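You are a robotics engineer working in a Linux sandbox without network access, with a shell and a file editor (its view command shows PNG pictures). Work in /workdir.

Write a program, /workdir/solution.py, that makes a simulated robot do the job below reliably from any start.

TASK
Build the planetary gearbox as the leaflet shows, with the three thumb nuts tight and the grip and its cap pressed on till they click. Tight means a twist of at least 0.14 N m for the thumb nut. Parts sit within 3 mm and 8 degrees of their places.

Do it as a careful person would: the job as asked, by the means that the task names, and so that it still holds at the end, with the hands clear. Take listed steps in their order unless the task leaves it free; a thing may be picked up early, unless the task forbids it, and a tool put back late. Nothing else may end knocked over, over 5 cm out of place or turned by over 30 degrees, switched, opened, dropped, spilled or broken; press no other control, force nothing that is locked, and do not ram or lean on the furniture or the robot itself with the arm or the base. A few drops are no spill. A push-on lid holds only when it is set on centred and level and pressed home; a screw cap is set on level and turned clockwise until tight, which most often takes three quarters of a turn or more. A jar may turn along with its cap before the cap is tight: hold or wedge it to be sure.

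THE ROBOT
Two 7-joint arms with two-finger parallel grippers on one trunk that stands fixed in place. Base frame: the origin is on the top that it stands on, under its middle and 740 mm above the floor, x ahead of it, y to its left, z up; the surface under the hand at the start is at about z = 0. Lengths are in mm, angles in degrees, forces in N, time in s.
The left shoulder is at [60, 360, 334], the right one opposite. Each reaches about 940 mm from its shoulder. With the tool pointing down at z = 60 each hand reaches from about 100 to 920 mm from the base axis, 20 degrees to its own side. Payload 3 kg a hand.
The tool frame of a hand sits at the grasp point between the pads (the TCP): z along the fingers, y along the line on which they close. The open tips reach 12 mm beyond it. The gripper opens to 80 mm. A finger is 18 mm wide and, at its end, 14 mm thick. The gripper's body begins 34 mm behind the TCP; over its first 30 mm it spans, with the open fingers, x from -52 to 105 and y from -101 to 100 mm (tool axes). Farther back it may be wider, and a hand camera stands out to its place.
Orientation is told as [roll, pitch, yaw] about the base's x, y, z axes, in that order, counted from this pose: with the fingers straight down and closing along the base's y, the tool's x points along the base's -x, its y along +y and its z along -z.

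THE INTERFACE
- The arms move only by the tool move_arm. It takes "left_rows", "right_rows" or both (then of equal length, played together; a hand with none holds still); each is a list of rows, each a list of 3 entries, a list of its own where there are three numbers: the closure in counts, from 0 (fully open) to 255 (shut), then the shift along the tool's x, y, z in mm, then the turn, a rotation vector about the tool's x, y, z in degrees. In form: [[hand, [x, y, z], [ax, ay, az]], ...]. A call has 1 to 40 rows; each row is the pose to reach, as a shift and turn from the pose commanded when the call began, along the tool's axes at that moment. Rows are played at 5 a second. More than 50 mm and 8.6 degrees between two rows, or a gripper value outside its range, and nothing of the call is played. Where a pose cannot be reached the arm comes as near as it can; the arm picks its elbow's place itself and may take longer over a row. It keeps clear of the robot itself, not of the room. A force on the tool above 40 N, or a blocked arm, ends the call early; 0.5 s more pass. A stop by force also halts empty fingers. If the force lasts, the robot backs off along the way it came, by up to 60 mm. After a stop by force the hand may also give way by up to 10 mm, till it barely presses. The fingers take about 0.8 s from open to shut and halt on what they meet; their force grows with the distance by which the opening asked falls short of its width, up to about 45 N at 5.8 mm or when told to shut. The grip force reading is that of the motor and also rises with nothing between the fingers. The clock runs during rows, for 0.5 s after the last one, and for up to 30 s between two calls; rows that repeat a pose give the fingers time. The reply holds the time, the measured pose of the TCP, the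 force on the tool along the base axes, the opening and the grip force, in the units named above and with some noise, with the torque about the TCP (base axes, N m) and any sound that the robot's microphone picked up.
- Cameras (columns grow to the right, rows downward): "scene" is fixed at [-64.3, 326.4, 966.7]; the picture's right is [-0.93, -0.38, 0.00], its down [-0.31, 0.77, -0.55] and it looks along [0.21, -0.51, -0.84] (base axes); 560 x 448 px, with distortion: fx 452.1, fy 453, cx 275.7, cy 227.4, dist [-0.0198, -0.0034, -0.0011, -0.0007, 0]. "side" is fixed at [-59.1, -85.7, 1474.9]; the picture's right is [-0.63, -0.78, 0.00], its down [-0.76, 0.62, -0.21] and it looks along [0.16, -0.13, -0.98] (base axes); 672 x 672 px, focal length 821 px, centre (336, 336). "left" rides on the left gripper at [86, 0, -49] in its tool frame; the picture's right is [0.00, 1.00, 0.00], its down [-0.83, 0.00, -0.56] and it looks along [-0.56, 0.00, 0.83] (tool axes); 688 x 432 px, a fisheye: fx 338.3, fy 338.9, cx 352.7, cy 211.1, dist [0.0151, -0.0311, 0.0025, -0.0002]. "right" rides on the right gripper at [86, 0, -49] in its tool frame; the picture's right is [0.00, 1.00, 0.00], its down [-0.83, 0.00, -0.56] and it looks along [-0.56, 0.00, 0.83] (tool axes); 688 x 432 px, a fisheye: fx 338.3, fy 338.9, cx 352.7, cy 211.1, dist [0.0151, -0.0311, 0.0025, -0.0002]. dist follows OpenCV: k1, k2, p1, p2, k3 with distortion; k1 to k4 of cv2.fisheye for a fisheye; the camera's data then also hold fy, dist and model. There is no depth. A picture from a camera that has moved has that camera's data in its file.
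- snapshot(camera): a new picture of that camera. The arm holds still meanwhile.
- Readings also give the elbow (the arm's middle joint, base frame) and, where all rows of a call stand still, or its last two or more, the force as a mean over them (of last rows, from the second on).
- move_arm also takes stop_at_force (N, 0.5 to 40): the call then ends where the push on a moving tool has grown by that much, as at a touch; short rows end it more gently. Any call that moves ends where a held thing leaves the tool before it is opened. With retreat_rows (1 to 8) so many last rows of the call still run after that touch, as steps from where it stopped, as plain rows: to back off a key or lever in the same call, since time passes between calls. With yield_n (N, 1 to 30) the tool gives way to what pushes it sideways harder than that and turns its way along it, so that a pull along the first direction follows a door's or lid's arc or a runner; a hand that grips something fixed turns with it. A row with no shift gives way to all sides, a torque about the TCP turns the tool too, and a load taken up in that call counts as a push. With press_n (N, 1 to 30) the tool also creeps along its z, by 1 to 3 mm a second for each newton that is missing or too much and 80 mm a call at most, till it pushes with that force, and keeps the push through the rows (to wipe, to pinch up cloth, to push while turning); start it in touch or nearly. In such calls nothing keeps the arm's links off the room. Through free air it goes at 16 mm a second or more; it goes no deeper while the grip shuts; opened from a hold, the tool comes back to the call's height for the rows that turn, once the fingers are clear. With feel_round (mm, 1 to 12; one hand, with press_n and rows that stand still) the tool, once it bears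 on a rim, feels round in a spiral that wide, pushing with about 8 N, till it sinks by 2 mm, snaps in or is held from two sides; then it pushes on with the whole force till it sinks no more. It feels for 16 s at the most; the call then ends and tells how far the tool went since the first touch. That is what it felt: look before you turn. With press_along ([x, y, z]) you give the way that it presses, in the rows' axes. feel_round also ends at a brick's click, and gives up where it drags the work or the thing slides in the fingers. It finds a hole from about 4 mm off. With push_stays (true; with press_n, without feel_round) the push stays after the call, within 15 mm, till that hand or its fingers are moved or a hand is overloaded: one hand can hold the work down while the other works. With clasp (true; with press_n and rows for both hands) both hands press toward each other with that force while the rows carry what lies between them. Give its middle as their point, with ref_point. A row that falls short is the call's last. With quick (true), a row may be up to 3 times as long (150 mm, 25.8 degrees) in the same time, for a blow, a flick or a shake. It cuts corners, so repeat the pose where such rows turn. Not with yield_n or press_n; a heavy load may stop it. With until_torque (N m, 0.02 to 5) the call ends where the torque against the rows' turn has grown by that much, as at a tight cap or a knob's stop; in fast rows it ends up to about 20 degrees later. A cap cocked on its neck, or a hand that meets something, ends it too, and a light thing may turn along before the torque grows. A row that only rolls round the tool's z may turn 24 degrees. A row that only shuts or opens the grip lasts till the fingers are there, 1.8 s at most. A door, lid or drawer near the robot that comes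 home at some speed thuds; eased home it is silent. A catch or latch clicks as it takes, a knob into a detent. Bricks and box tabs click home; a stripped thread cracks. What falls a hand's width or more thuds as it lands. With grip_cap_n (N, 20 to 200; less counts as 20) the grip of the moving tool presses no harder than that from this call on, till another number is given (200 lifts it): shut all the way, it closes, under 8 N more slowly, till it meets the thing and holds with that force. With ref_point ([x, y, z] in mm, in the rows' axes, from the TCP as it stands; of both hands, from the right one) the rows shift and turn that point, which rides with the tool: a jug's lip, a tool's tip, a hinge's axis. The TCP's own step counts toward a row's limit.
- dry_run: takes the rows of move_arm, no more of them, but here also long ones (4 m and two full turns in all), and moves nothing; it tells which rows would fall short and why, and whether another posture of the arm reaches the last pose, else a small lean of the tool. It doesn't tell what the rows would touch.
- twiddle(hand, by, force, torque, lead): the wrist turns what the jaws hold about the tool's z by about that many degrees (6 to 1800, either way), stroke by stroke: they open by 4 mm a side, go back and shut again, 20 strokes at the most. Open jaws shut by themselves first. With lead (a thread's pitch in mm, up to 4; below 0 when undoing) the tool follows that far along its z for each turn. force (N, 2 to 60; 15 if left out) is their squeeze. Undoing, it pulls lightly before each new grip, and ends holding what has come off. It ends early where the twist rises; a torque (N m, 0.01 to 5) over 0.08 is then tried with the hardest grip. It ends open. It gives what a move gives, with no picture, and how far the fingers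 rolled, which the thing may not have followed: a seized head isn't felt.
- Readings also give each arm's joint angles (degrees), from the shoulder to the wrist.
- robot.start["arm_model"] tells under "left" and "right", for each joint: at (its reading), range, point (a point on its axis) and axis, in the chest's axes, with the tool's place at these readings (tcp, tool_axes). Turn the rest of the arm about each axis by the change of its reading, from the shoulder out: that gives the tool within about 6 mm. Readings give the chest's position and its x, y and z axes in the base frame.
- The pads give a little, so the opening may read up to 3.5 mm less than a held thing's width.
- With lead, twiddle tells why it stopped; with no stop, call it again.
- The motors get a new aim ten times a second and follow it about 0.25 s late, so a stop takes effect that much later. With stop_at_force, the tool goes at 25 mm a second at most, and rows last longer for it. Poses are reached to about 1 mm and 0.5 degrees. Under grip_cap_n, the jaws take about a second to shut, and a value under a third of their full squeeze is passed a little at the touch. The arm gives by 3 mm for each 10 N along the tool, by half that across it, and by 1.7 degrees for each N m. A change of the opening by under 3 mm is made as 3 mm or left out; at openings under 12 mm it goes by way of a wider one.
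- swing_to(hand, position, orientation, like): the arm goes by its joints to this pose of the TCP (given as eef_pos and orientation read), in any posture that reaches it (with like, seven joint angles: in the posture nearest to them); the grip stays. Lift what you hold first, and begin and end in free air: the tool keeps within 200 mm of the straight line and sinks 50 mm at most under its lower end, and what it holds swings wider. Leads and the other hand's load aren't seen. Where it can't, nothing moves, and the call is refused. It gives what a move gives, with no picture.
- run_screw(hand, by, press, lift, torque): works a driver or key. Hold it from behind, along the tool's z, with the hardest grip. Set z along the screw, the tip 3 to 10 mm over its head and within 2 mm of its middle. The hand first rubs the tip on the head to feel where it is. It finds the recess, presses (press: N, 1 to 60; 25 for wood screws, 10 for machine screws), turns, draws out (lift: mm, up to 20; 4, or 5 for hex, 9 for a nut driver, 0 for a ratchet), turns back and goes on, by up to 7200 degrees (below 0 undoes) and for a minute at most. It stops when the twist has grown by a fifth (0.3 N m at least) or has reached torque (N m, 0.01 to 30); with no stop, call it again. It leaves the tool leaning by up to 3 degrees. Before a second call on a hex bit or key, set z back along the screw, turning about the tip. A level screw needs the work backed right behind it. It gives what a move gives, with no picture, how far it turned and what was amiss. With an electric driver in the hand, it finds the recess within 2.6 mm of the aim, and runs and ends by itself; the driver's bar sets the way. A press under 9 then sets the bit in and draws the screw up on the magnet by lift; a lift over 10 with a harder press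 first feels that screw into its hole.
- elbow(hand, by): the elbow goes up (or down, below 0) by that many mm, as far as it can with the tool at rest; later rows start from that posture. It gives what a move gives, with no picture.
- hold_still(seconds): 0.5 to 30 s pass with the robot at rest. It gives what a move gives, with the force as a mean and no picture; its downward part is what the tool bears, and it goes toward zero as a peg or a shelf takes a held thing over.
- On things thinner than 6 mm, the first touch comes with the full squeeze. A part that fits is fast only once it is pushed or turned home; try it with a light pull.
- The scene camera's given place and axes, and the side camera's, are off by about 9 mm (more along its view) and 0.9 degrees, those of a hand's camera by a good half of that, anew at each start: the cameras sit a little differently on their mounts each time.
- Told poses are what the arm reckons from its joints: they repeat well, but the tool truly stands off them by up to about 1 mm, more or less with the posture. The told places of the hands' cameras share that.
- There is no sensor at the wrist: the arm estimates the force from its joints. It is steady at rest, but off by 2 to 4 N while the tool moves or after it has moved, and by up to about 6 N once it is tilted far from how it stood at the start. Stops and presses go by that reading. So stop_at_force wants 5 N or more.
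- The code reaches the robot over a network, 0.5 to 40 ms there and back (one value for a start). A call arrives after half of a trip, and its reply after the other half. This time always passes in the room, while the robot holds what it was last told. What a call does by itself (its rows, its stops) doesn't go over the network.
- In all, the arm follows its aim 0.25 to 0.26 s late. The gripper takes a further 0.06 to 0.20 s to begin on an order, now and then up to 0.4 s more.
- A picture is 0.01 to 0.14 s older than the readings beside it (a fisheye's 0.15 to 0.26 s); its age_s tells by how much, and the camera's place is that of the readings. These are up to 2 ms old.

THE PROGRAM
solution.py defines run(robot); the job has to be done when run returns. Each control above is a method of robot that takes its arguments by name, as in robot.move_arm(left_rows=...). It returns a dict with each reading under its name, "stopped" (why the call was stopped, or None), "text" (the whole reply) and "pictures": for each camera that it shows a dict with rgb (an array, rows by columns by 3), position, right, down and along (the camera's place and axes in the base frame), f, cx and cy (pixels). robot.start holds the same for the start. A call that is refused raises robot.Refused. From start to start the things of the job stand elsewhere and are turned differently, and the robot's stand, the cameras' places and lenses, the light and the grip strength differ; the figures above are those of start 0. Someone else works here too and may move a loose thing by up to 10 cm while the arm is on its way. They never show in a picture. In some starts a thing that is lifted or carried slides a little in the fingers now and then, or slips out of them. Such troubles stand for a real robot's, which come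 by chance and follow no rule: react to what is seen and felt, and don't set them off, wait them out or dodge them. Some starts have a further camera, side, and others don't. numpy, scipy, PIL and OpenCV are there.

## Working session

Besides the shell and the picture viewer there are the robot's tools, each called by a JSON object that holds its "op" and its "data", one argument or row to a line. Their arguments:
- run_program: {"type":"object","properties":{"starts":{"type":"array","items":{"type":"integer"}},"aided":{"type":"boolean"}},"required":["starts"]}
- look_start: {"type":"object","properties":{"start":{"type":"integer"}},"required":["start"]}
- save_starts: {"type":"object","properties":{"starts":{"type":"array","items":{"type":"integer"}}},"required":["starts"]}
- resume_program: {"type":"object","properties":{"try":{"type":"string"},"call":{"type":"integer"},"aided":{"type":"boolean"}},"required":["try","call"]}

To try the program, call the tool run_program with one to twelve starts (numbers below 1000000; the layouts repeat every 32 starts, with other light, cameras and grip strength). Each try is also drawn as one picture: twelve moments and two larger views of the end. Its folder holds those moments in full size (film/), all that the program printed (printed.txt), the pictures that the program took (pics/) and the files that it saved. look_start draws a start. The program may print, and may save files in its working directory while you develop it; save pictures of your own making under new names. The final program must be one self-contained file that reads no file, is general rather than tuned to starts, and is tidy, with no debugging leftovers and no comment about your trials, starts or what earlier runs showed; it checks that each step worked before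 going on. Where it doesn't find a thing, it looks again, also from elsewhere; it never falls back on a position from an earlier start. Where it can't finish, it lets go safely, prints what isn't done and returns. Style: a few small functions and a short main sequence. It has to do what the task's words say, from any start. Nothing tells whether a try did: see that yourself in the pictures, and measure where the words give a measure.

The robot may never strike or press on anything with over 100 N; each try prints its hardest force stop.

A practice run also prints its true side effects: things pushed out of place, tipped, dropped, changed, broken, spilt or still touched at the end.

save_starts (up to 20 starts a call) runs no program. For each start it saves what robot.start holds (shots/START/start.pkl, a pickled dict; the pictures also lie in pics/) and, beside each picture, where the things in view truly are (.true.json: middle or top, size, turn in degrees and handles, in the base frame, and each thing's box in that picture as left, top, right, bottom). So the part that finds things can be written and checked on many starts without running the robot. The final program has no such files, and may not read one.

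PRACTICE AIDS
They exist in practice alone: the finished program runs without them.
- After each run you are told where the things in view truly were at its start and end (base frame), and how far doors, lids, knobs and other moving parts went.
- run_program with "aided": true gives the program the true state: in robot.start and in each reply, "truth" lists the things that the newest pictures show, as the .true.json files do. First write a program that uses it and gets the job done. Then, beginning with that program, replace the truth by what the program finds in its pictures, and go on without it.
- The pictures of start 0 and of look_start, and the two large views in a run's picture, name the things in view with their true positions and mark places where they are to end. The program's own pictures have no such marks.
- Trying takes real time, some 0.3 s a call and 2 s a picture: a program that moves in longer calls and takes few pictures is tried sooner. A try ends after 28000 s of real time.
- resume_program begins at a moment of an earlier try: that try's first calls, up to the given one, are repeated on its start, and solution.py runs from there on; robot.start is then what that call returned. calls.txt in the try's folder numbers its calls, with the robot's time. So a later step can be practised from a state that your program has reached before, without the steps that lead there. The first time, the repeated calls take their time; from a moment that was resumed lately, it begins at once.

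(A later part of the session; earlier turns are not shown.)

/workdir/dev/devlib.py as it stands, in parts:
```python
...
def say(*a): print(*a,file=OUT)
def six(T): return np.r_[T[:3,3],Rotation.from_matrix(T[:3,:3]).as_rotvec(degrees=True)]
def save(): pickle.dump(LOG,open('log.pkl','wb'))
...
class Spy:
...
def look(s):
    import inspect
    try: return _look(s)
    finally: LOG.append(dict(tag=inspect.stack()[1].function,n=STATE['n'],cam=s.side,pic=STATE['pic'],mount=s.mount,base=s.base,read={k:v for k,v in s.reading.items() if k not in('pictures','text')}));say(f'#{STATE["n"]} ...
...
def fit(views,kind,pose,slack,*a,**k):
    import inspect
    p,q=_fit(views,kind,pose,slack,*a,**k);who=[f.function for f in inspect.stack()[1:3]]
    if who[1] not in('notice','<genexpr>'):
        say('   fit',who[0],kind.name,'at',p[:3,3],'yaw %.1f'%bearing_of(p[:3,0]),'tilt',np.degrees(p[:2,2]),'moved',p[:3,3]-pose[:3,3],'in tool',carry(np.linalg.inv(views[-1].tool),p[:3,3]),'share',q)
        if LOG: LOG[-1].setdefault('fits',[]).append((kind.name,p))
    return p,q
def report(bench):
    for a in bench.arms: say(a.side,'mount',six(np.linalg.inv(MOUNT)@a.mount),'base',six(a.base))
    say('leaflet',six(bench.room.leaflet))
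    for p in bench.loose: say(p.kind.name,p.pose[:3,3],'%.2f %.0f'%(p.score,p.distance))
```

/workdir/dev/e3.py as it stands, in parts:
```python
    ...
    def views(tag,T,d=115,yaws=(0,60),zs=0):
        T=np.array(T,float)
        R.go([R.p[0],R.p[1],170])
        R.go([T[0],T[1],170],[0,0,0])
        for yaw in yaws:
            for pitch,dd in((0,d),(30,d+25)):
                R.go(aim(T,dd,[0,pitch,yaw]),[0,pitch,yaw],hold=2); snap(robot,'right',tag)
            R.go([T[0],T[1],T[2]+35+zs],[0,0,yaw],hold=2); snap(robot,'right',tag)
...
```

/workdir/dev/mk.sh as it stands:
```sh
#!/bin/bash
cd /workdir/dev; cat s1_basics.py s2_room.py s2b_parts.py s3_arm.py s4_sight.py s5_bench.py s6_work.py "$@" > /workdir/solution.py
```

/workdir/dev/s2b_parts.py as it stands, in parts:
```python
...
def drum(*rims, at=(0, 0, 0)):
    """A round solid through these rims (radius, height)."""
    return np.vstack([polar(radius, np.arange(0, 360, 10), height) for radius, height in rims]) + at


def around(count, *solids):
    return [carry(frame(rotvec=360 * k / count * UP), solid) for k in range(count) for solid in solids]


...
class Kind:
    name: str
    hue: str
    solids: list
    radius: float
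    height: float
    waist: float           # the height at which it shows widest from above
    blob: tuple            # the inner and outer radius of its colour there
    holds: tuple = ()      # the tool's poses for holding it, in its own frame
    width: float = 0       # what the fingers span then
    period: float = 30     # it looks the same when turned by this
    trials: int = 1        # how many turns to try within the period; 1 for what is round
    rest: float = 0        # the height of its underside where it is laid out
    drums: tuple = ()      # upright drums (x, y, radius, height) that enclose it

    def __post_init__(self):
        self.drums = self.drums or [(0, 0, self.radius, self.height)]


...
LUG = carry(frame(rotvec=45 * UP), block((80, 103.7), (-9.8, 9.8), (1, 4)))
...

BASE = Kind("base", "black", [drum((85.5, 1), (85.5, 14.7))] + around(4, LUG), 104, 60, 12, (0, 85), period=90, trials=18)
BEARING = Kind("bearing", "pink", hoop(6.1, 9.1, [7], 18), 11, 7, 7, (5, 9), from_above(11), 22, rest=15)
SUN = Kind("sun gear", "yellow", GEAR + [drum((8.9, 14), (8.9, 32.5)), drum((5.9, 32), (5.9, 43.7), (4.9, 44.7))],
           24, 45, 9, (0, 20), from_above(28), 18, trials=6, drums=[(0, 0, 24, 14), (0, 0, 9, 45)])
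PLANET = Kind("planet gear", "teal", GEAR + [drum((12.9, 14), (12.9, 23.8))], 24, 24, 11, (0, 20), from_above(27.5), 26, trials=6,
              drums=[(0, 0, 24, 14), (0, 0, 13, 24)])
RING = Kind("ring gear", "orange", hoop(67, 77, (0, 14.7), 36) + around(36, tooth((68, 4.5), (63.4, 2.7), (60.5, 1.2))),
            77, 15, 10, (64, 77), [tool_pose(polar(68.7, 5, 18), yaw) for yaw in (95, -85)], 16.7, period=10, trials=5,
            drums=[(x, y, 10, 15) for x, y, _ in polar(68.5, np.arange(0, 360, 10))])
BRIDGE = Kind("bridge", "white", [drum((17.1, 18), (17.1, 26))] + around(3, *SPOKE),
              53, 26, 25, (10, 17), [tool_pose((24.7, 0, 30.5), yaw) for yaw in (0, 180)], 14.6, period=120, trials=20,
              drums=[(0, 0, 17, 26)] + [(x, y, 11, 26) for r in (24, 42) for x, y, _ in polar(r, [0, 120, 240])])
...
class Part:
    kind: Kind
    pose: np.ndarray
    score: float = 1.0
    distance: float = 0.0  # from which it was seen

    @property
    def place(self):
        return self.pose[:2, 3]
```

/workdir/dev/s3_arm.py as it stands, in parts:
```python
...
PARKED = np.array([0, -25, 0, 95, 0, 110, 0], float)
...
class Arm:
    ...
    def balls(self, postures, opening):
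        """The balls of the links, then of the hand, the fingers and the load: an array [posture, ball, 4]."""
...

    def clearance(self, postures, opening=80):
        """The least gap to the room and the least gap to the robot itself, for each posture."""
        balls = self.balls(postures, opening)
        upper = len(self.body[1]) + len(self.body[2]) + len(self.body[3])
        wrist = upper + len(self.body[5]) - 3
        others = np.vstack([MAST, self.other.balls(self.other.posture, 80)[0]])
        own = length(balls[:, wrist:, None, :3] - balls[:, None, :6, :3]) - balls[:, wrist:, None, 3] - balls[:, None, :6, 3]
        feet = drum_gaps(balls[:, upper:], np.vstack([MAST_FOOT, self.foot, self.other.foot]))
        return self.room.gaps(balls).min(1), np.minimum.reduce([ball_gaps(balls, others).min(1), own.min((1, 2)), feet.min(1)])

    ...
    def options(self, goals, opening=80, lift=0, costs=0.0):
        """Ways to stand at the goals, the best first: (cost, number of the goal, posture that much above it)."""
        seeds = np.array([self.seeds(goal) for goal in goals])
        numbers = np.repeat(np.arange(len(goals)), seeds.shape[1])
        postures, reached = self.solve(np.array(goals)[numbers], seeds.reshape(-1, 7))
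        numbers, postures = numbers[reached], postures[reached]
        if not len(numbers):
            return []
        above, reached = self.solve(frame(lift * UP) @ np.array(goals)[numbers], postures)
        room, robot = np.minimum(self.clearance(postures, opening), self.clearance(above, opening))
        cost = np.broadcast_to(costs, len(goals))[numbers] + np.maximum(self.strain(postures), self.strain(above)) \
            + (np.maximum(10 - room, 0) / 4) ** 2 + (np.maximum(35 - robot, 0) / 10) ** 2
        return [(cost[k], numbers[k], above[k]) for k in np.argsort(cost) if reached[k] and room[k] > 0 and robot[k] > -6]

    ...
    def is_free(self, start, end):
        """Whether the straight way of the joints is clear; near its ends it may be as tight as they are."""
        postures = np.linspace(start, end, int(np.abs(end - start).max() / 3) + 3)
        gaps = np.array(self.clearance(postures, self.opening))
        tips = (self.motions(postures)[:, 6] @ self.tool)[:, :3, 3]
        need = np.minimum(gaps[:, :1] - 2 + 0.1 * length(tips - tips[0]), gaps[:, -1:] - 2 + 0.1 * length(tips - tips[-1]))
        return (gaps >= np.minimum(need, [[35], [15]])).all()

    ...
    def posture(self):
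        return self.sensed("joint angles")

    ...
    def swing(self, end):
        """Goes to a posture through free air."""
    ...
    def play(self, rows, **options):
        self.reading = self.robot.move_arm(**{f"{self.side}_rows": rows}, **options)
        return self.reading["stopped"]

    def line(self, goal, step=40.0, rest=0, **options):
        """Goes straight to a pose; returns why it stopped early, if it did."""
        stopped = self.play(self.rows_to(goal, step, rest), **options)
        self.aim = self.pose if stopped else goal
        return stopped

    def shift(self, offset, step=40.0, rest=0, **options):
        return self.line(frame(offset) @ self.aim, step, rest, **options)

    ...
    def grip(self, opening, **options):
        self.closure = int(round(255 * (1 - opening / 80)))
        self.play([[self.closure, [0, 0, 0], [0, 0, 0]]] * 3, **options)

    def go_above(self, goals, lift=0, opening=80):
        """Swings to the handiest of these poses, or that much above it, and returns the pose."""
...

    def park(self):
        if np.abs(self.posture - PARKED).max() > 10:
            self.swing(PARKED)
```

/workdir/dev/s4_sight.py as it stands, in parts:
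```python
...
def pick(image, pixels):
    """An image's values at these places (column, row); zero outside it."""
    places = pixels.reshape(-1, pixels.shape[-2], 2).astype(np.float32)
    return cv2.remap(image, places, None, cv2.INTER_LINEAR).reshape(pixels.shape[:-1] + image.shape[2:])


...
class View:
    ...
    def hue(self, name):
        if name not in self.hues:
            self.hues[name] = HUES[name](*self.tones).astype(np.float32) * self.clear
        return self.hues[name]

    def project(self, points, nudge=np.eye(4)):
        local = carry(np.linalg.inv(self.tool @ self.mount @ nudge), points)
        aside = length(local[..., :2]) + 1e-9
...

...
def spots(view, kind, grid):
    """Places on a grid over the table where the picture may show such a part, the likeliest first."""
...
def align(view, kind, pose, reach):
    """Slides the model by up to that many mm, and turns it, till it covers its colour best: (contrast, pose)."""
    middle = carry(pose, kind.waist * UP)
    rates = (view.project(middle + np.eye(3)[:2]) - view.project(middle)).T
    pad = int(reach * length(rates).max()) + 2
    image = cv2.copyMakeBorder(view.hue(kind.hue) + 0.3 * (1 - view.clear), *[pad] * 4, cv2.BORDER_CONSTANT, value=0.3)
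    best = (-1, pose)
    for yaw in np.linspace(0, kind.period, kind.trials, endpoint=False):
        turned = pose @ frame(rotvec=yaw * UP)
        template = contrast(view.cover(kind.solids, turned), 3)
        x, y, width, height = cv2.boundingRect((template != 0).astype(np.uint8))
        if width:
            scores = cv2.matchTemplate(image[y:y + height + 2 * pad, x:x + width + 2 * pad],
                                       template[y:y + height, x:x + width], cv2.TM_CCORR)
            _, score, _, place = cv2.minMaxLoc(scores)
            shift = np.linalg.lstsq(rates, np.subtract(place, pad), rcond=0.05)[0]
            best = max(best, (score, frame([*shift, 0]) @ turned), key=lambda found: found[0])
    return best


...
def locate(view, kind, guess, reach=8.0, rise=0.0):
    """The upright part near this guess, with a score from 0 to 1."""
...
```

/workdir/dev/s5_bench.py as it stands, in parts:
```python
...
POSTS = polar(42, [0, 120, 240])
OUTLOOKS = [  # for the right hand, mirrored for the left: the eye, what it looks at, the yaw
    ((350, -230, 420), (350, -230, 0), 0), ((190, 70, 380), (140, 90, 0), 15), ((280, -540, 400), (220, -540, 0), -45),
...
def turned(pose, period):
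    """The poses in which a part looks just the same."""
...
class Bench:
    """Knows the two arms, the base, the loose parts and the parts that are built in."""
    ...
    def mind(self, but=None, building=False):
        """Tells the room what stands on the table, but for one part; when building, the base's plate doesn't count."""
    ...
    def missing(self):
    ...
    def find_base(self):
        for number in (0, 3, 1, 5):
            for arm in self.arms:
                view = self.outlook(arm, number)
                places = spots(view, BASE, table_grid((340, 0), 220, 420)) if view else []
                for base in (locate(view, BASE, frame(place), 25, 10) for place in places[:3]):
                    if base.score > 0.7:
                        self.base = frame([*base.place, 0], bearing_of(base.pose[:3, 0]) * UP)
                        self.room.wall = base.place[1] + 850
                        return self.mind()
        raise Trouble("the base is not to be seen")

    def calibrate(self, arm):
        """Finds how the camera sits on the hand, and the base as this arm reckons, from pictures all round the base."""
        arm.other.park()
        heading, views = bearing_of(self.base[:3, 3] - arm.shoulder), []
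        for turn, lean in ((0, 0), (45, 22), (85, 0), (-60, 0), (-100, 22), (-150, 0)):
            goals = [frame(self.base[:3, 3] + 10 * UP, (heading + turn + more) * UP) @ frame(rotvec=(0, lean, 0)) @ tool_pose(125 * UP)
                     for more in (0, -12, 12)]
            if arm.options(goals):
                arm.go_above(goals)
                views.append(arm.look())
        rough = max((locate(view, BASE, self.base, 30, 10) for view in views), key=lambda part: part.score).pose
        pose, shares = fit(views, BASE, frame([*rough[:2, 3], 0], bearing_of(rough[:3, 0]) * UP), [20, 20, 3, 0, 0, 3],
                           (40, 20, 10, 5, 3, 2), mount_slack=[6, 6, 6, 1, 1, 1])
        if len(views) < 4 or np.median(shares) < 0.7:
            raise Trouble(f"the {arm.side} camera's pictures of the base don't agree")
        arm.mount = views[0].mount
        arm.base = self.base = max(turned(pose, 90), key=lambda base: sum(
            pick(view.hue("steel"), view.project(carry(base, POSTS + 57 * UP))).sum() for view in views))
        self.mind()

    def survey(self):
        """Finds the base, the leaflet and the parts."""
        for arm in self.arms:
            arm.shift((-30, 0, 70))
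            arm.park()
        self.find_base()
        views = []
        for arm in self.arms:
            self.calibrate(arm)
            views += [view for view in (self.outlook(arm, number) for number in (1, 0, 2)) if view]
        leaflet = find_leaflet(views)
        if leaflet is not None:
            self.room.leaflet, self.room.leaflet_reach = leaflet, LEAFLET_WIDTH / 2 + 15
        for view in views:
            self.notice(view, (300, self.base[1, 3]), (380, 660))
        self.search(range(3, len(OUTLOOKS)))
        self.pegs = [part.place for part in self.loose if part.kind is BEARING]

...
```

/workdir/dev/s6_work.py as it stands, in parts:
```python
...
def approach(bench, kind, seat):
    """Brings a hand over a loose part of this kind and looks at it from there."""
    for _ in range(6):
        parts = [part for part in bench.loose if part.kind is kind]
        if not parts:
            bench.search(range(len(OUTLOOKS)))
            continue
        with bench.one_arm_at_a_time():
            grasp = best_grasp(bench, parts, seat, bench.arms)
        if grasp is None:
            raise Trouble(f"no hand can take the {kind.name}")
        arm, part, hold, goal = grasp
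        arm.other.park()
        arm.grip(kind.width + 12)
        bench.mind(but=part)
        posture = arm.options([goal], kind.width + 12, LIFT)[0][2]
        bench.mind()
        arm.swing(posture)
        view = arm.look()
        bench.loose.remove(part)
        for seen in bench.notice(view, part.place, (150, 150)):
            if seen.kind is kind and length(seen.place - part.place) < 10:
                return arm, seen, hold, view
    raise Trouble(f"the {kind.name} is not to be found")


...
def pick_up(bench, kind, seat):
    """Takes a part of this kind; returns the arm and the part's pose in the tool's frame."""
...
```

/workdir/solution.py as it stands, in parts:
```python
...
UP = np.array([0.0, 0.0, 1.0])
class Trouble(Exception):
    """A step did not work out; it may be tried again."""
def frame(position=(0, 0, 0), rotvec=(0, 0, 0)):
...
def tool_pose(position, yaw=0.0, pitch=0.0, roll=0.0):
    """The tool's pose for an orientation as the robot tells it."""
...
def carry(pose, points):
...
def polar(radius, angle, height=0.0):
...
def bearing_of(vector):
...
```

View /tmp/m1.png

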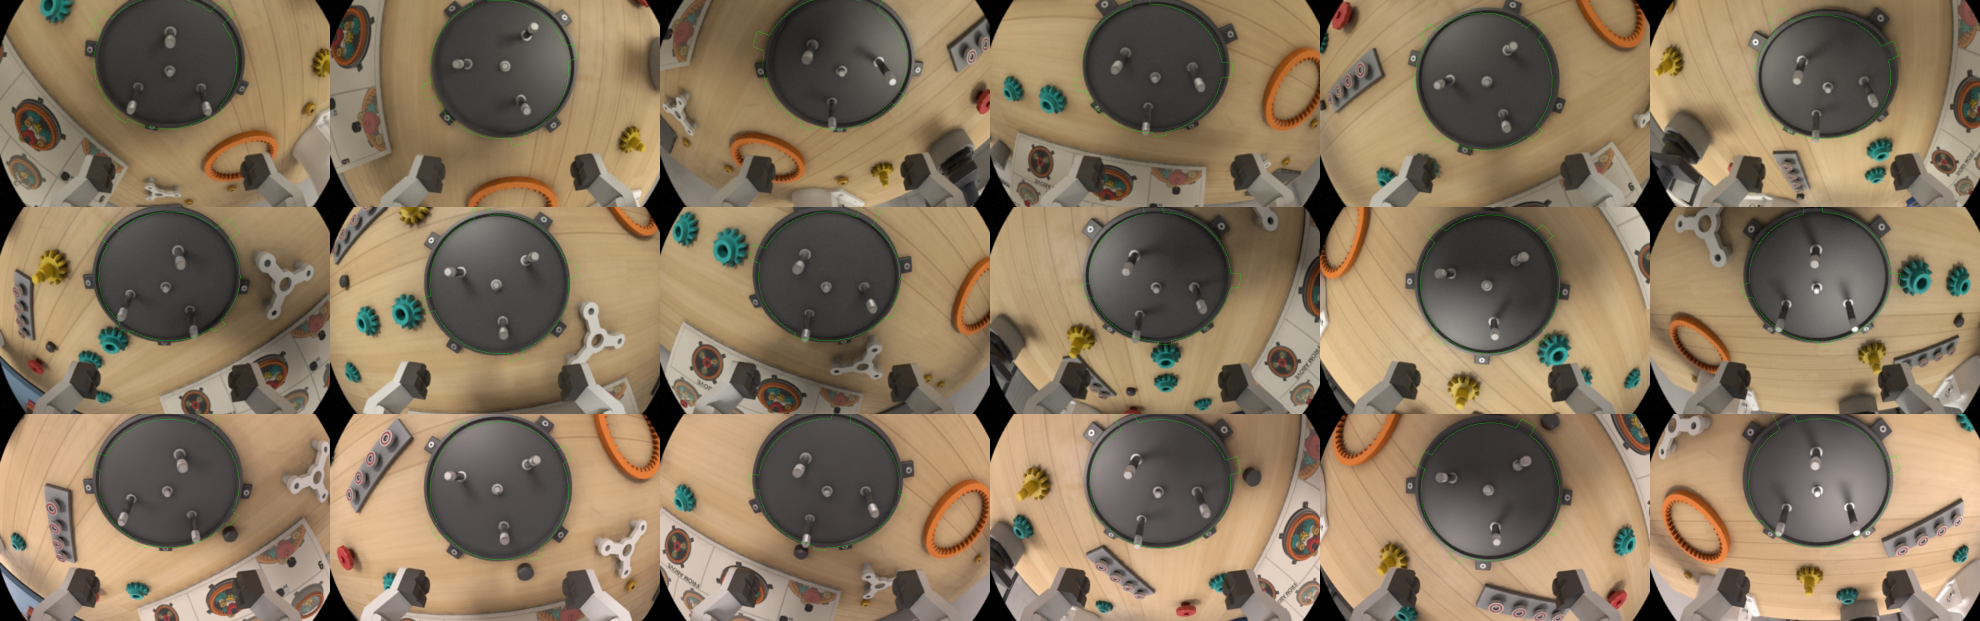

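```bash
cd /workdir/dev; python3 - <<'E'
s=open('s2b_parts.py').read()
s=s.replace('''BASE = Kind("base", "black", [drum((85.5, 1), (85.5, 14.7))] + around(4, LUG), 104, 60, 12, (0, 85), period=90, trials=18)''','''PLATE = Kind("base plate", "black", [drum((85.5, 1), (85.5, 14.7))], 86, 15, 12, (0, 85))
BASE = Kind("base", "black", PLATE.solids + around(4, LUG), 104, 60, 12, (0, 85))''')
open('s2b_parts.py','w').write(s)
s=open('s5_bench.py').read()
s=s.replace("spots(view, BASE,","spots(view, PLATE,").replace("locate(view, BASE, frame(place), 25, 10)","locate(view, PLATE, frame(place), 25, 10)").replace("base.score > 0.7","base.score > 0.6").replace("frame([*base.place, 0], bearing_of(base.pose[:3, 0]) * UP)","frame([*base.place, 0])")
a=s.index("        heading, views = bearing_of(self.base");b=s.index("    def survey(self)")
s=s[:a]+'''        heading, views = bearing_of(self.base[:3, 3] - arm.shoulder), []
        for turn, lean, offset in CALIBRATION:
            goals = [frame(self.base[:3, 3], (heading + turn + more) * UP) @ frame(rotvec=(0, lean, 0)) @ tool_pose(offset)
                     for more in (0, -12, 12)]
            if arm.options(goals):
                arm.go_above(goals)
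                views.append(arm.look())
        pose, _ = fit(views, PLATE, self.base, [20, 20, 3, 0, 0, 0], (40, 20, 10, 5), mount_slack=[8, 8, 8, 1, 1, 1])
        pose = max(turned(pose, 1), key=lambda base: sum(
            pick(view.hue("steel"), view.project(carry(base, POSTS + 57 * UP))).sum()
            + pick(view.hue("black"), view.project(carry(base, LUG_CORNERS))).sum() for view in views))
        pose, shares = fit(views, BASE, pose, [20, 20, 3, 0, 0, 3], (6, 3, 2), mount_slack=[8, 8, 8, 1, 1, 1])
        if len(views) < 5 or np.median(shares) < 0.7:
            raise Trouble(f"the {arm.side} camera's pictures of the base don't agree")
        arm.mount = views[0].mount
        arm.base = self.base = pose
        self.mind()

'''+s[b:]
s=s.replace("OUTLOOKS = [","""LUG_CORNERS = polar(98, np.add.outer([41, 49], [0, 90, 180, 270]).ravel(), 4)
CALIBRATION = [  # the hand's turn and lean, and its place over the base
    (0, 0, (-40, 0, 220)), (0, 0, (0, 50, 110)), (40, 22, (0, 0, 120)), (85, 0, (0, 0, 100)), (20, 0, (0, -50, 110)),
    (-40, 0, (0, 0, 100)), (-85, 22, (0, 0, 120)), (-105, 0, (-40, 0, 220)), (-145, 0, (0, 0, 100))]
OUTLOOKS = [""")
open('s5_bench.py','w').write(s)
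s=open('s4_sight.py').read()
s=s.replace("for yaw in np.linspace(0, kind.period, kind.trials, endpoint=False):","for yaw in np.linspace(0, kind.period, kind.trials, endpoint=False):")
open('s4_sight.py','w').write(s)
E
python3 - <<'E'
s=open('/workdir/dev/s3_arm.py').read()
s=s.replace('''    def park(self):
        if np.abs(self.posture - PARKED).max() > 10:''','''    @property
    def is_parked(self):
        return np.abs(self.posture - PARKED).max() < 10

    def park(self):
        if not self.is_parked:''')
s=s.replace('''    def clearance(self, postures, opening=80):
        """The least gap to the room and the least gap to the robot itself, for each posture."""''','''    def clearance(self, postures, opening, other_posture):
        """The least gap to the room and the least gap to the robot itself, for each posture."""''')
s=s.replace("self.other.balls(self.other.posture, 80)[0]","self.other.balls(other_posture, 80)[0]")
s=s.replace("self.clearance(postures, opening), self.clearance(above, opening))","self.clearance(postures, opening, PARKED), self.clearance(above, opening, PARKED))")
s=s.replace("self.clearance(postures, self.opening))","self.clearance(postures, self.opening, self.other.posture))")
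s=s.replace('"""Ways to stand at the goals, the best first:','"""Ways to stand at the goals while the other arm is parked, the best first:\n       ')
open('/workdir/dev/s3_arm.py','w').write(s)
s=open('/workdir/dev/s6_work.py').read()
s=s.replace("""        with bench.one_arm_at_a_time():
            grasp =""","        grasp =")
s+='''

# ---------------------------------------------------------------- building in

def carry_over(bench, arm, kind, held, seat, clear):
    """Carries the held part over its seat, till its underside is at this height; returns the part's pose when seated."""
    load, arm.load = arm.load, np.zeros((0, 4))
    bench.mind(building=True)
    seats = turned(arm.base @ seat, kind.period)
    lift = clear - seat[2, 3]
    options = arm.options([pose @ np.linalg.inv(held) for pose in seats], kind.width + 8, lift + 25)
    arm.load = load
    bench.mind()
    if not options:
        raise Trouble(f"the {arm.side} hand can't bring the {kind.name} to its place")
    arm.swing(options[0][2])
    pose = seats[options[0][1]]
    arm.line(frame(lift * UP) @ pose @ np.linalg.inv(held))
    return pose
'''
open('/workdir/dev/s6_work.py','w').write(s)
E
cat > e7.py <<'E'
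def insert(bench,kind,seat,clear,force=12,release=True):
    say('=====',kind.name,six(seat))
    arm,held=pick_up(bench,kind,seat); say('held',six(held))
    v=arm.look(); fit([v],kind,v.tool@held,[1,1,1,0,3,3*(kind.trials>1)],pivot=v.tool)
    pose=carry_over(bench,arm,kind,held,seat,clear)
    v=arm.look(); fit([v],kind,v.tool@held,[1,1,1,0,3,3*(kind.trials>1)],pivot=v.tool)
    goal=pose@np.linalg.inv(held)
    under=lambda:carry(np.linalg.inv(arm.base),(arm.pose@held)[:3,3])
    st=arm.line(frame(-3*UP)@goal,4,stop_at_force=force); say('   underside',under())
    if under()[2]>seat[2,3]+4:
        arm.play([[255,[0,0,0],[0,0,0]]]*3,press_n=10,feel_round=4); arm.aim=arm.pose; say('   underside',under())
        st=arm.line(frame((goal[2,3]-3-arm.aim[2,3])*UP)@arm.aim,4,stop_at_force=force); say('   underside',under())
    arm.look()
    arm.load=np.zeros((0,4))
    if release: leave(bench,arm,kind,pose,seat)
    return arm,pose
def leave(bench,arm,kind,pose,seat):
    arm.grip(kind.width+8); v=arm.look()
    arm.shift(70*UP); v2=arm.look()
    p,q=fit([v2],kind,pose,[0,0,5,0,0,5*(kind.trials>1)],(8,4,2))
    p,q=fit([v,v2],kind,p,[2,2,5,0,0,5*(kind.trials>1)]); say('   SEATED',six(np.linalg.inv(arm.base)@p))
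    bench.built.append(Part(kind,seat)); bench.mind()
def run(robot):
    bench=Bench(Spy(robot))
    try:
        bench.survey(); report(bench); print('missing',[k.name for k in bench.missing()],len(bench.loose))
        insert(bench,BEARING,frame((0,0,14.5)),28)
        for p in POSTS: insert(bench,BEARING,frame(p+14.5*UP),65) 
        insert(bench,SUN,frame(13*UP),30)
        for p in POSTS: insert(bench,PLANET,frame(p+13*UP,15*UP),65)
        insert(bench,RING,frame(11*UP),40)
        insert(bench,BRIDGE,frame(21*UP),65)
    finally: save()
E
sed -i 's/from_above(11), 22, rest=15/from_above(10), 22, rest=15/' s2b_parts.py
./mk.sh devlib.py e7.py; python3 -c "exec(open('/workdir/solution.py').read())"; rm -f out.txt
```

```text
(no output)
```

```bash
cd /workdir/dev; sed -i 's/kind.width + 8, lift + 25)/kind.width + 8, max(clear + 25, 90) - seat[2, 3])/' s6_work.py; ./mk.sh devlib.py e7.py
```

```text
(no output)
```

{"op": "run_program", "data": {
  "starts": [23,2]
}}

```text
start 23: the program crashed; ended at 138 s after 116 calls; force stops 0; side effects: none; picture: runs/011_start23/film.png
truly, at the start (base frame, mm): skate bearing middle [231.0, -149.0, 19.0], turned -87.0 degrees; skate bearing middle [234.0, -185.0, 19.0], turned -87.0 degrees; skate bearing middle [236.0, -221.0, 19.0], turned -87.0 degrees; skate bearing middle [238.0, -257.0, 19.0], turned -87.0 degrees; sun gear middle [334.0, -269.0, 23.0], turned 57.0 degrees; planet gear middle [425.0, -339.0, 12.0], turned -56.0 degrees; planet gear middle [144.0, -151.0, 12.0], turned -130.0 degrees; planet gear middle [459.0, -170.0, 12.0], turned 49.0 degrees; ring gear middle [166.0, 101.0, 8.0], turned 71.0 degrees; three-armed bridge middle [371.0, 364.0, 13.0], turned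 26.0 degrees; thumb nut middle [474.0, 123.0, 7.0], turned -44.0 degrees; thumb nut middle [389.0, 257.0, 7.0], turned -110.0 degrees; thumb nut middle [315.0, 234.0, 7.0], turned 90.0 degrees; hand grip middle [363.0, -128.0, 18.0], turned -161.0 degrees; centre cap middle [293.0, -188.0, 8.0], turned -140.0 degrees; gearbox leaflet middle [624.0, -6.0, 133.0], turned -89.0 degrees
truly, at the end (base frame, mm): skate bearing middle [340.0, 0.0, 18.0], turned -57.0 degrees; skate bearing middle [233.0, -185.0, 19.0], turned -87.0 degrees; skate bearing middle [236.0, -221.0, 19.0], turned -87.0 degrees; skate bearing middle [238.0, -257.0, 19.0], turned -87.0 degrees; sun gear middle [334.0, -269.0, 23.0], turned 57.0 degrees; planet gear middle [425.0, -339.0, 12.0], turned -56.0 degrees; planet gear middle [144.0, -151.0, 12.0], turned -130.0 degrees; planet gear middle [459.0, -170.0, 12.0], turned 49.0 degrees; ring gear middle [166.0, 101.0, 8.0], turned 71.0 degrees; three-armed bridge middle [371.0, 364.0, 13.0], turned 26.0 degrees; thumb nut middle [474.0, 123.0, 7.0], turned -44.0 degrees; thumb nut middle [389.0, 257.0, 7.0], turned -110.0 degrees; thumb nut middle [315.0, 234.0, 7.0], turned 90.0 degrees; hand grip middle [363.0, -128.0, 18.0], turned -161.0 degrees; centre cap middle [293.0, -188.0, 8.0], turned -140.0 degrees; bearing holder middle [235.0, -203.0, 10.0], turned -87.0 degrees
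missing [] 15
Traceback (most recent call last):
  File "solution.py", line 984, in run
    for p in POSTS: insert(bench,BEARING,frame(p+14.5*UP),65)
                    ~~~~~~^^^^^^^^^^^^^^^^^^^^^^^^^^^^^^^^^^^
  File "solution.py", line 959, in insert
    arm,held=pick_up(bench,kind,seat); say('held',six(held))
             ~~~~~~~^^^^^^^^^^^^^^^^^
  File "solution.py", line 877, in pick_up
    arm, part, hold, view = approach(bench, kind, seat)
                            ~~~~~~~~^^^^^^^^^^^^^^^^^^^
  File "solution.py", line 852, in approach
    raise Trouble(f"no hand can take the {kind.name}")
<run_path>.Trouble: no hand can take the bearing

start 2: the program crashed; ended at 138 s after 116 calls; force stops 0; side effects: none; picture: runs/011_start2/film.png
truly, at the start (base frame, mm): skate bearing middle [158.0, -91.0, 19.0], turned -56.0 degrees; skate bearing middle [178.0, -120.0, 19.0], turned -56.0 degrees; skate bearing middle [198.0, -150.0, 19.0], turned -56.0 degrees; skate bearing middle [219.0, -180.0, 19.0], turned -56.0 degrees; sun gear middle [419.0, 34.0, 23.0], turned -88.0 degrees; planet gear middle [382.0, -237.0, 12.0], turned -83.0 degrees; planet gear middle [272.0, -317.0, 12.0], turned -53.0 degrees; planet gear middle [439.0, 191.0, 12.0], turned 152.0 degrees; ring gear middle [251.0, 303.0, 8.0], turned -33.0 degrees; three-armed bridge middle [132.0, 66.0, 13.0], turned -43.0 degrees; thumb nut middle [324.0, 460.0, 7.0], turned -37.0 degrees; thumb nut middle [412.0, 254.0, 7.0], turned -89.0 degrees; thumb nut middle [435.0, 95.0, 7.0], turned 173.0 degrees; hand grip middle [354.0, -96.0, 18.0], turned -155.0 degrees; centre cap middle [459.0, -43.0, 8.0], turned 170.0 degrees; gearbox leaflet middle [593.0,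 83.0, 133.0], turned -91.0 degrees
truly, at the end (base frame, mm): skate bearing middle [158.0, -90.0, 19.0], turned -56.0 degrees; skate bearing middle [178.0, -120.0, 19.0], turned -56.0 degrees; skate bearing middle [290.0, 50.0, 18.0], turned -56.0 degrees; skate bearing middle [219.0, -179.0, 19.0], turned -56.0 degrees; sun gear middle [419.0, 34.0, 23.0], turned -88.0 degrees; planet gear middle [382.0, -237.0, 12.0], turned -83.0 degrees; planet gear middle [272.0, -317.0, 12.0], turned -53.0 degrees; planet gear middle [439.0, 191.0, 12.0], turned 152.0 degrees; ring gear middle [251.0, 303.0, 8.0], turned -33.0 degrees; three-armed bridge middle [132.0, 66.0, 13.0], turned -43.0 degrees; thumb nut middle [324.0, 460.0, 7.0], turned -37.0 degrees; thumb nut middle [412.0, 254.0, 7.0], turned -89.0 degrees; thumb nut middle [435.0, 95.0, 7.0], turned 173.0 degrees; hand grip middle [354.0, -96.0, 18.0], turned -155.0 degrees; centre cap middle [459.0, -43.0, 8.0], turned 170.0 degrees; bearing holder middle [188.0, -135.0, 10.0], turned -56.0 degrees
missing [] 15
Traceback (most recent call last):
  File "solution.py", line 984, in run
    for p in POSTS: insert(bench,BEARING,frame(p+14.5*UP),65)
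                    ~~~~~~^^^^^^^^^^^^^^^^^^^^^^^^^^^^^^^^^^^
  File "solution.py", line 959, in insert
    arm,held=pick_up(bench,kind,seat); say('held',six(held))
             ~~~~~~~^^^^^^^^^^^^^^^^^
  File "solution.py", line 877, in pick_up
    arm, part, hold, view = approach(bench, kind, seat)
                            ~~~~~~~~^^^^^^^^^^^^^^^^^^^
  File "solution.py", line 852, in approach
    raise Trouble(f"no hand can take the {kind.name}")
<run_path>.Trouble: no hand can take the bearing
```

```bash
cd /workdir; ls dev runs; cat runs/011_start23/out.txt | head -120
```

```text
dev:
ba.py
cal23_left.pkl
cal23_right.pkl
cam.py
devlib.py
e1.py
e2.py
e3.py
e4.py
e5.py
e6.py
e7.py
lib0.py
mk.sh
mont.py
off.py
ovl.py
prof.py
s1_basics.py
s2_room.py
s2b_parts.py
s3_arm.py
s4_sight.py
s5_bench.py
s6_work.py
shapefit.py
t1.py
t2.py
t3.py
t4.py
t5.py
vis.py

runs:
003_start0
004_start23
005_start23
006_start23
007_start23
008_start23
009_start37
009_start39
009_start47
009_start48
009_start53
009_start63
010_start23
010_start39
010_start47
010_start48
010_start53
010_start63
011_start2
011_start23
#1 r move_  t1.0 [502.3, -179.0, 378.0] [0.1, -0.2, 0.0] F [1.0, -0.2, -1.7] Mz -0.01 w 79.9 
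#3 l move_  t3.7 [591.3, 287.6, 364.7] [0.0, -0.1, 0.0] F [0.4, -0.2, 0.5] Mz 0.17 w 79.9 
#7 picture 0 outlook
#10 picture 1 calibrate
#13 picture 2 calibrate
#16 picture 3 calibrate
#19 picture 4 calibrate
#22 picture 5 calibrate
#25 picture 6 calibrate
#28 picture 7 calibrate
#31 picture 8 calibrate
#37 picture 9 calibrate
   fit calibrate base plate at [340.49   1.09  -0.95] yaw 0.0 tilt [0. 0.] moved [-3.51 -0.81 -0.95] in tool [ -1.36  -3.33 101.05] share [0.85 0.85 0.73 0.77 0.82 0.84 0.73 0.87 0.61]
   fit calibrate base at [340.29   0.98  -0.07] yaw 0.1 tilt [0. 0.] moved [-0.19 -0.1   0.88] in tool [ -1.52  -3.49 100.18] share [1.   0.98 0.86 0.87 0.96 0.94 0.88 0.99 0.65]
#42 picture 10 outlook
#45 picture 11 outlook
#48 picture 12 outlook
#52 picture 13 calibrate
#55 picture 14 calibrate
#58 picture 15 calibrate
#61 picture 16 calibrate
#64 picture 17 calibrate
#67 picture 18 calibrate
#70 picture 19 calibrate
#73 picture 20 calibrate
#76 picture 21 calibrate
   fit calibrate base plate at [340.88  -0.1   -2.21] yaw 0.1 tilt [0. 0.] moved [ 0.59 -1.09 -2.14] in tool [ -0.1    0.89 102.51] share [0.87 0.75 0.75 0.85 0.83 0.71 0.69 0.68 0.63]
   fit calibrate base at [340.37  -0.3   -0.88] yaw -0.1 tilt [0. 0.] moved [-0.5  -0.19  1.33] in tool [ -0.58   1.12 101.18] share [0.99 0.81 0.89 0.98 0.98 0.76 0.79 0.8  0.72]
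#81 picture 22 outlook
#84 picture 23 outlook
#87 picture 24 outlook
right mount [-3.58 -2.42  4.67 -0.06  0.19 -0.86] base [340.29   0.98  -0.07   0.     0.     0.12]
left mount [-0.17 -6.02 -0.25  0.3  -0.   -0.22] base [340.37  -0.3   -0.88   0.     0.    -0.14]
leaflet [528.14  -7.86   0.     0.     0.     1.  ]
planet gear [ 458.23 -169.67    0.  ] 0.95 342
planet gear [ 425.53 -337.28    0.  ] 0.99 405
ring gear [165.26 100.43   0.  ] 0.96 352
grip [ 361.88 -128.69    0.  ] 1.00 324
sun gear [ 331.85 -269.11    0.  ] 0.94 353
planet gear [ 143.16 -150.97    0.  ] 0.95 302
bearing [ 234.07 -220.61   15.  ] 0.77 300
bearing [ 232.34 -183.49   15.  ] 0.93 287
bearing [ 236.33 -255.84   15.  ] 0.88 317
bearing [ 231.25 -147.89   15.  ] 0.98 278
cap [ 291.29 -188.73    0.  ] 1.00 311
thumb nut [472.24 122.94   0.  ] 0.94 354
thumb nut [388.85 257.51   0.  ] 0.91 333
thumb nut [314.88 234.24   0.  ] 0.85 340
bridge [375.43 352.76   0.  ] 0.94 385
===== bearing [ 0.   0.  14.5  0.   0.   0. ]
#88 l move_  t111.3 [297.7, 570.9, 307.5] [7.8, 39.9, 49.3] F [2.3, -1.6, 0.2] Mz 0.05 w 33.8 
#92 picture 25 approach
#93 l move_  t118.8 [231.3, -149.3, 37.8] [0.0, 0.2, -90.0] F [3.0, -0.4, 1.0] Mz 0.11 w 33.8 
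#94 l move_ stop_at_force=12 t119.9 [231.1, -149.0, 25.1] [0.1, 0.1, -90.0] F [1.6, -0.4, 0.5] Mz 0.13 w 33.8 
#96 picture 26 pick_up
   fit pick_up bearing at [ 231.49 -149.66   14.24] yaw 0.0 tilt [0. 0.] moved [ 0.13 -0.6  -0.76] in tool [-0.78  0.37 10.86] share [0.99 1.  ]
#97 l move_  t122.5 [231.1, -148.9, 25.0] [0.1, 0.1, -90.1] F [1.7, -0.5, 0.7] Mz 0.13 w 20.6 
#99 picture 27 pick_up
   fit pick_up bearing at [ 230.98 -149.53   14.24] yaw 0.0 tilt [0. 0.] moved [-0.51  0.13  0.  ] in tool [-0.65 -0.14 10.76] share [1.]
#100 l move_  t124.6 [231.1, -148.8, 95.3] [0.0, 0.1, -90.0] F [0.7, -1.0, 0.0] Mz -0.07 w 20.6 
held [  -0.65   -0.14   10.76 -127.39 -127.17   -0.22]
#102 picture 28 insert
   fit insert bearing at [ 230.98 -149.77   84.09] yaw 0.1 tilt [0.1  0.09] moved [ 0.02 -0.13 -0.05] in tool [-0.79 -0.12 10.81] share [1.]
#105 l move_  t129.1 [340.4, 0.0, 37.1] [0.0, 0.2, -60.5] F [0.5, -0.7, 0.8] Mz 0.06 w 20.6 
#107 picture 29 insert
   fit insert bearing at [340.85  -0.1   26.69] yaw 29.6 tilt [ 0.74 -1.31] moved [0.25 0.3  0.06] in tool [-0.51  0.22 10.7 ] share [0.17]
#108 l move_ stop_at_force=12 t131.7 [340.4, 0.2, 24.6] [0.0, 0.1, -60.5] F [-2.2, 2.7, 9.0] Mz 0.09 w 20.6 
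   underside [ 0.22 -0.12 14.72]
#110 picture 30 insert
#111 l move_  t134.6 [340.4, 0.1, 24.8] [0.0, 0.2, -60.5] F [0.4, -0.6, 0.0] Mz -0.01 w 30.7 
#113 picture 31 leave
#114 l move_  t136.6 [340.2, 0.9, 90.8] [0.0, 0.1, -60.5] F [2.4, 0.6, -0.7] Mz -0.01 w 30.7 
#116 picture 32 leave
   fit leave bearing at [340.37  -0.3   13.34] yaw 29.9 tilt [0. 0.] moved [ 0.   -0.   -0.28] in tool [-1.4  -0.44 77.75] share [1.]
   fit leave bearing at [340.4   -0.27  13.38] yaw 29.9 tilt [0. 0.] moved [0.03 0.03 0.04] in tool [-1.39 -0.4  77.72] share [0.26 1.  ]
   SEATED [ 0.03  0.03 14.26  0.    0.   30.  ]
===== bearing [42.   0.  14.5  0.   0.   0. ]
```

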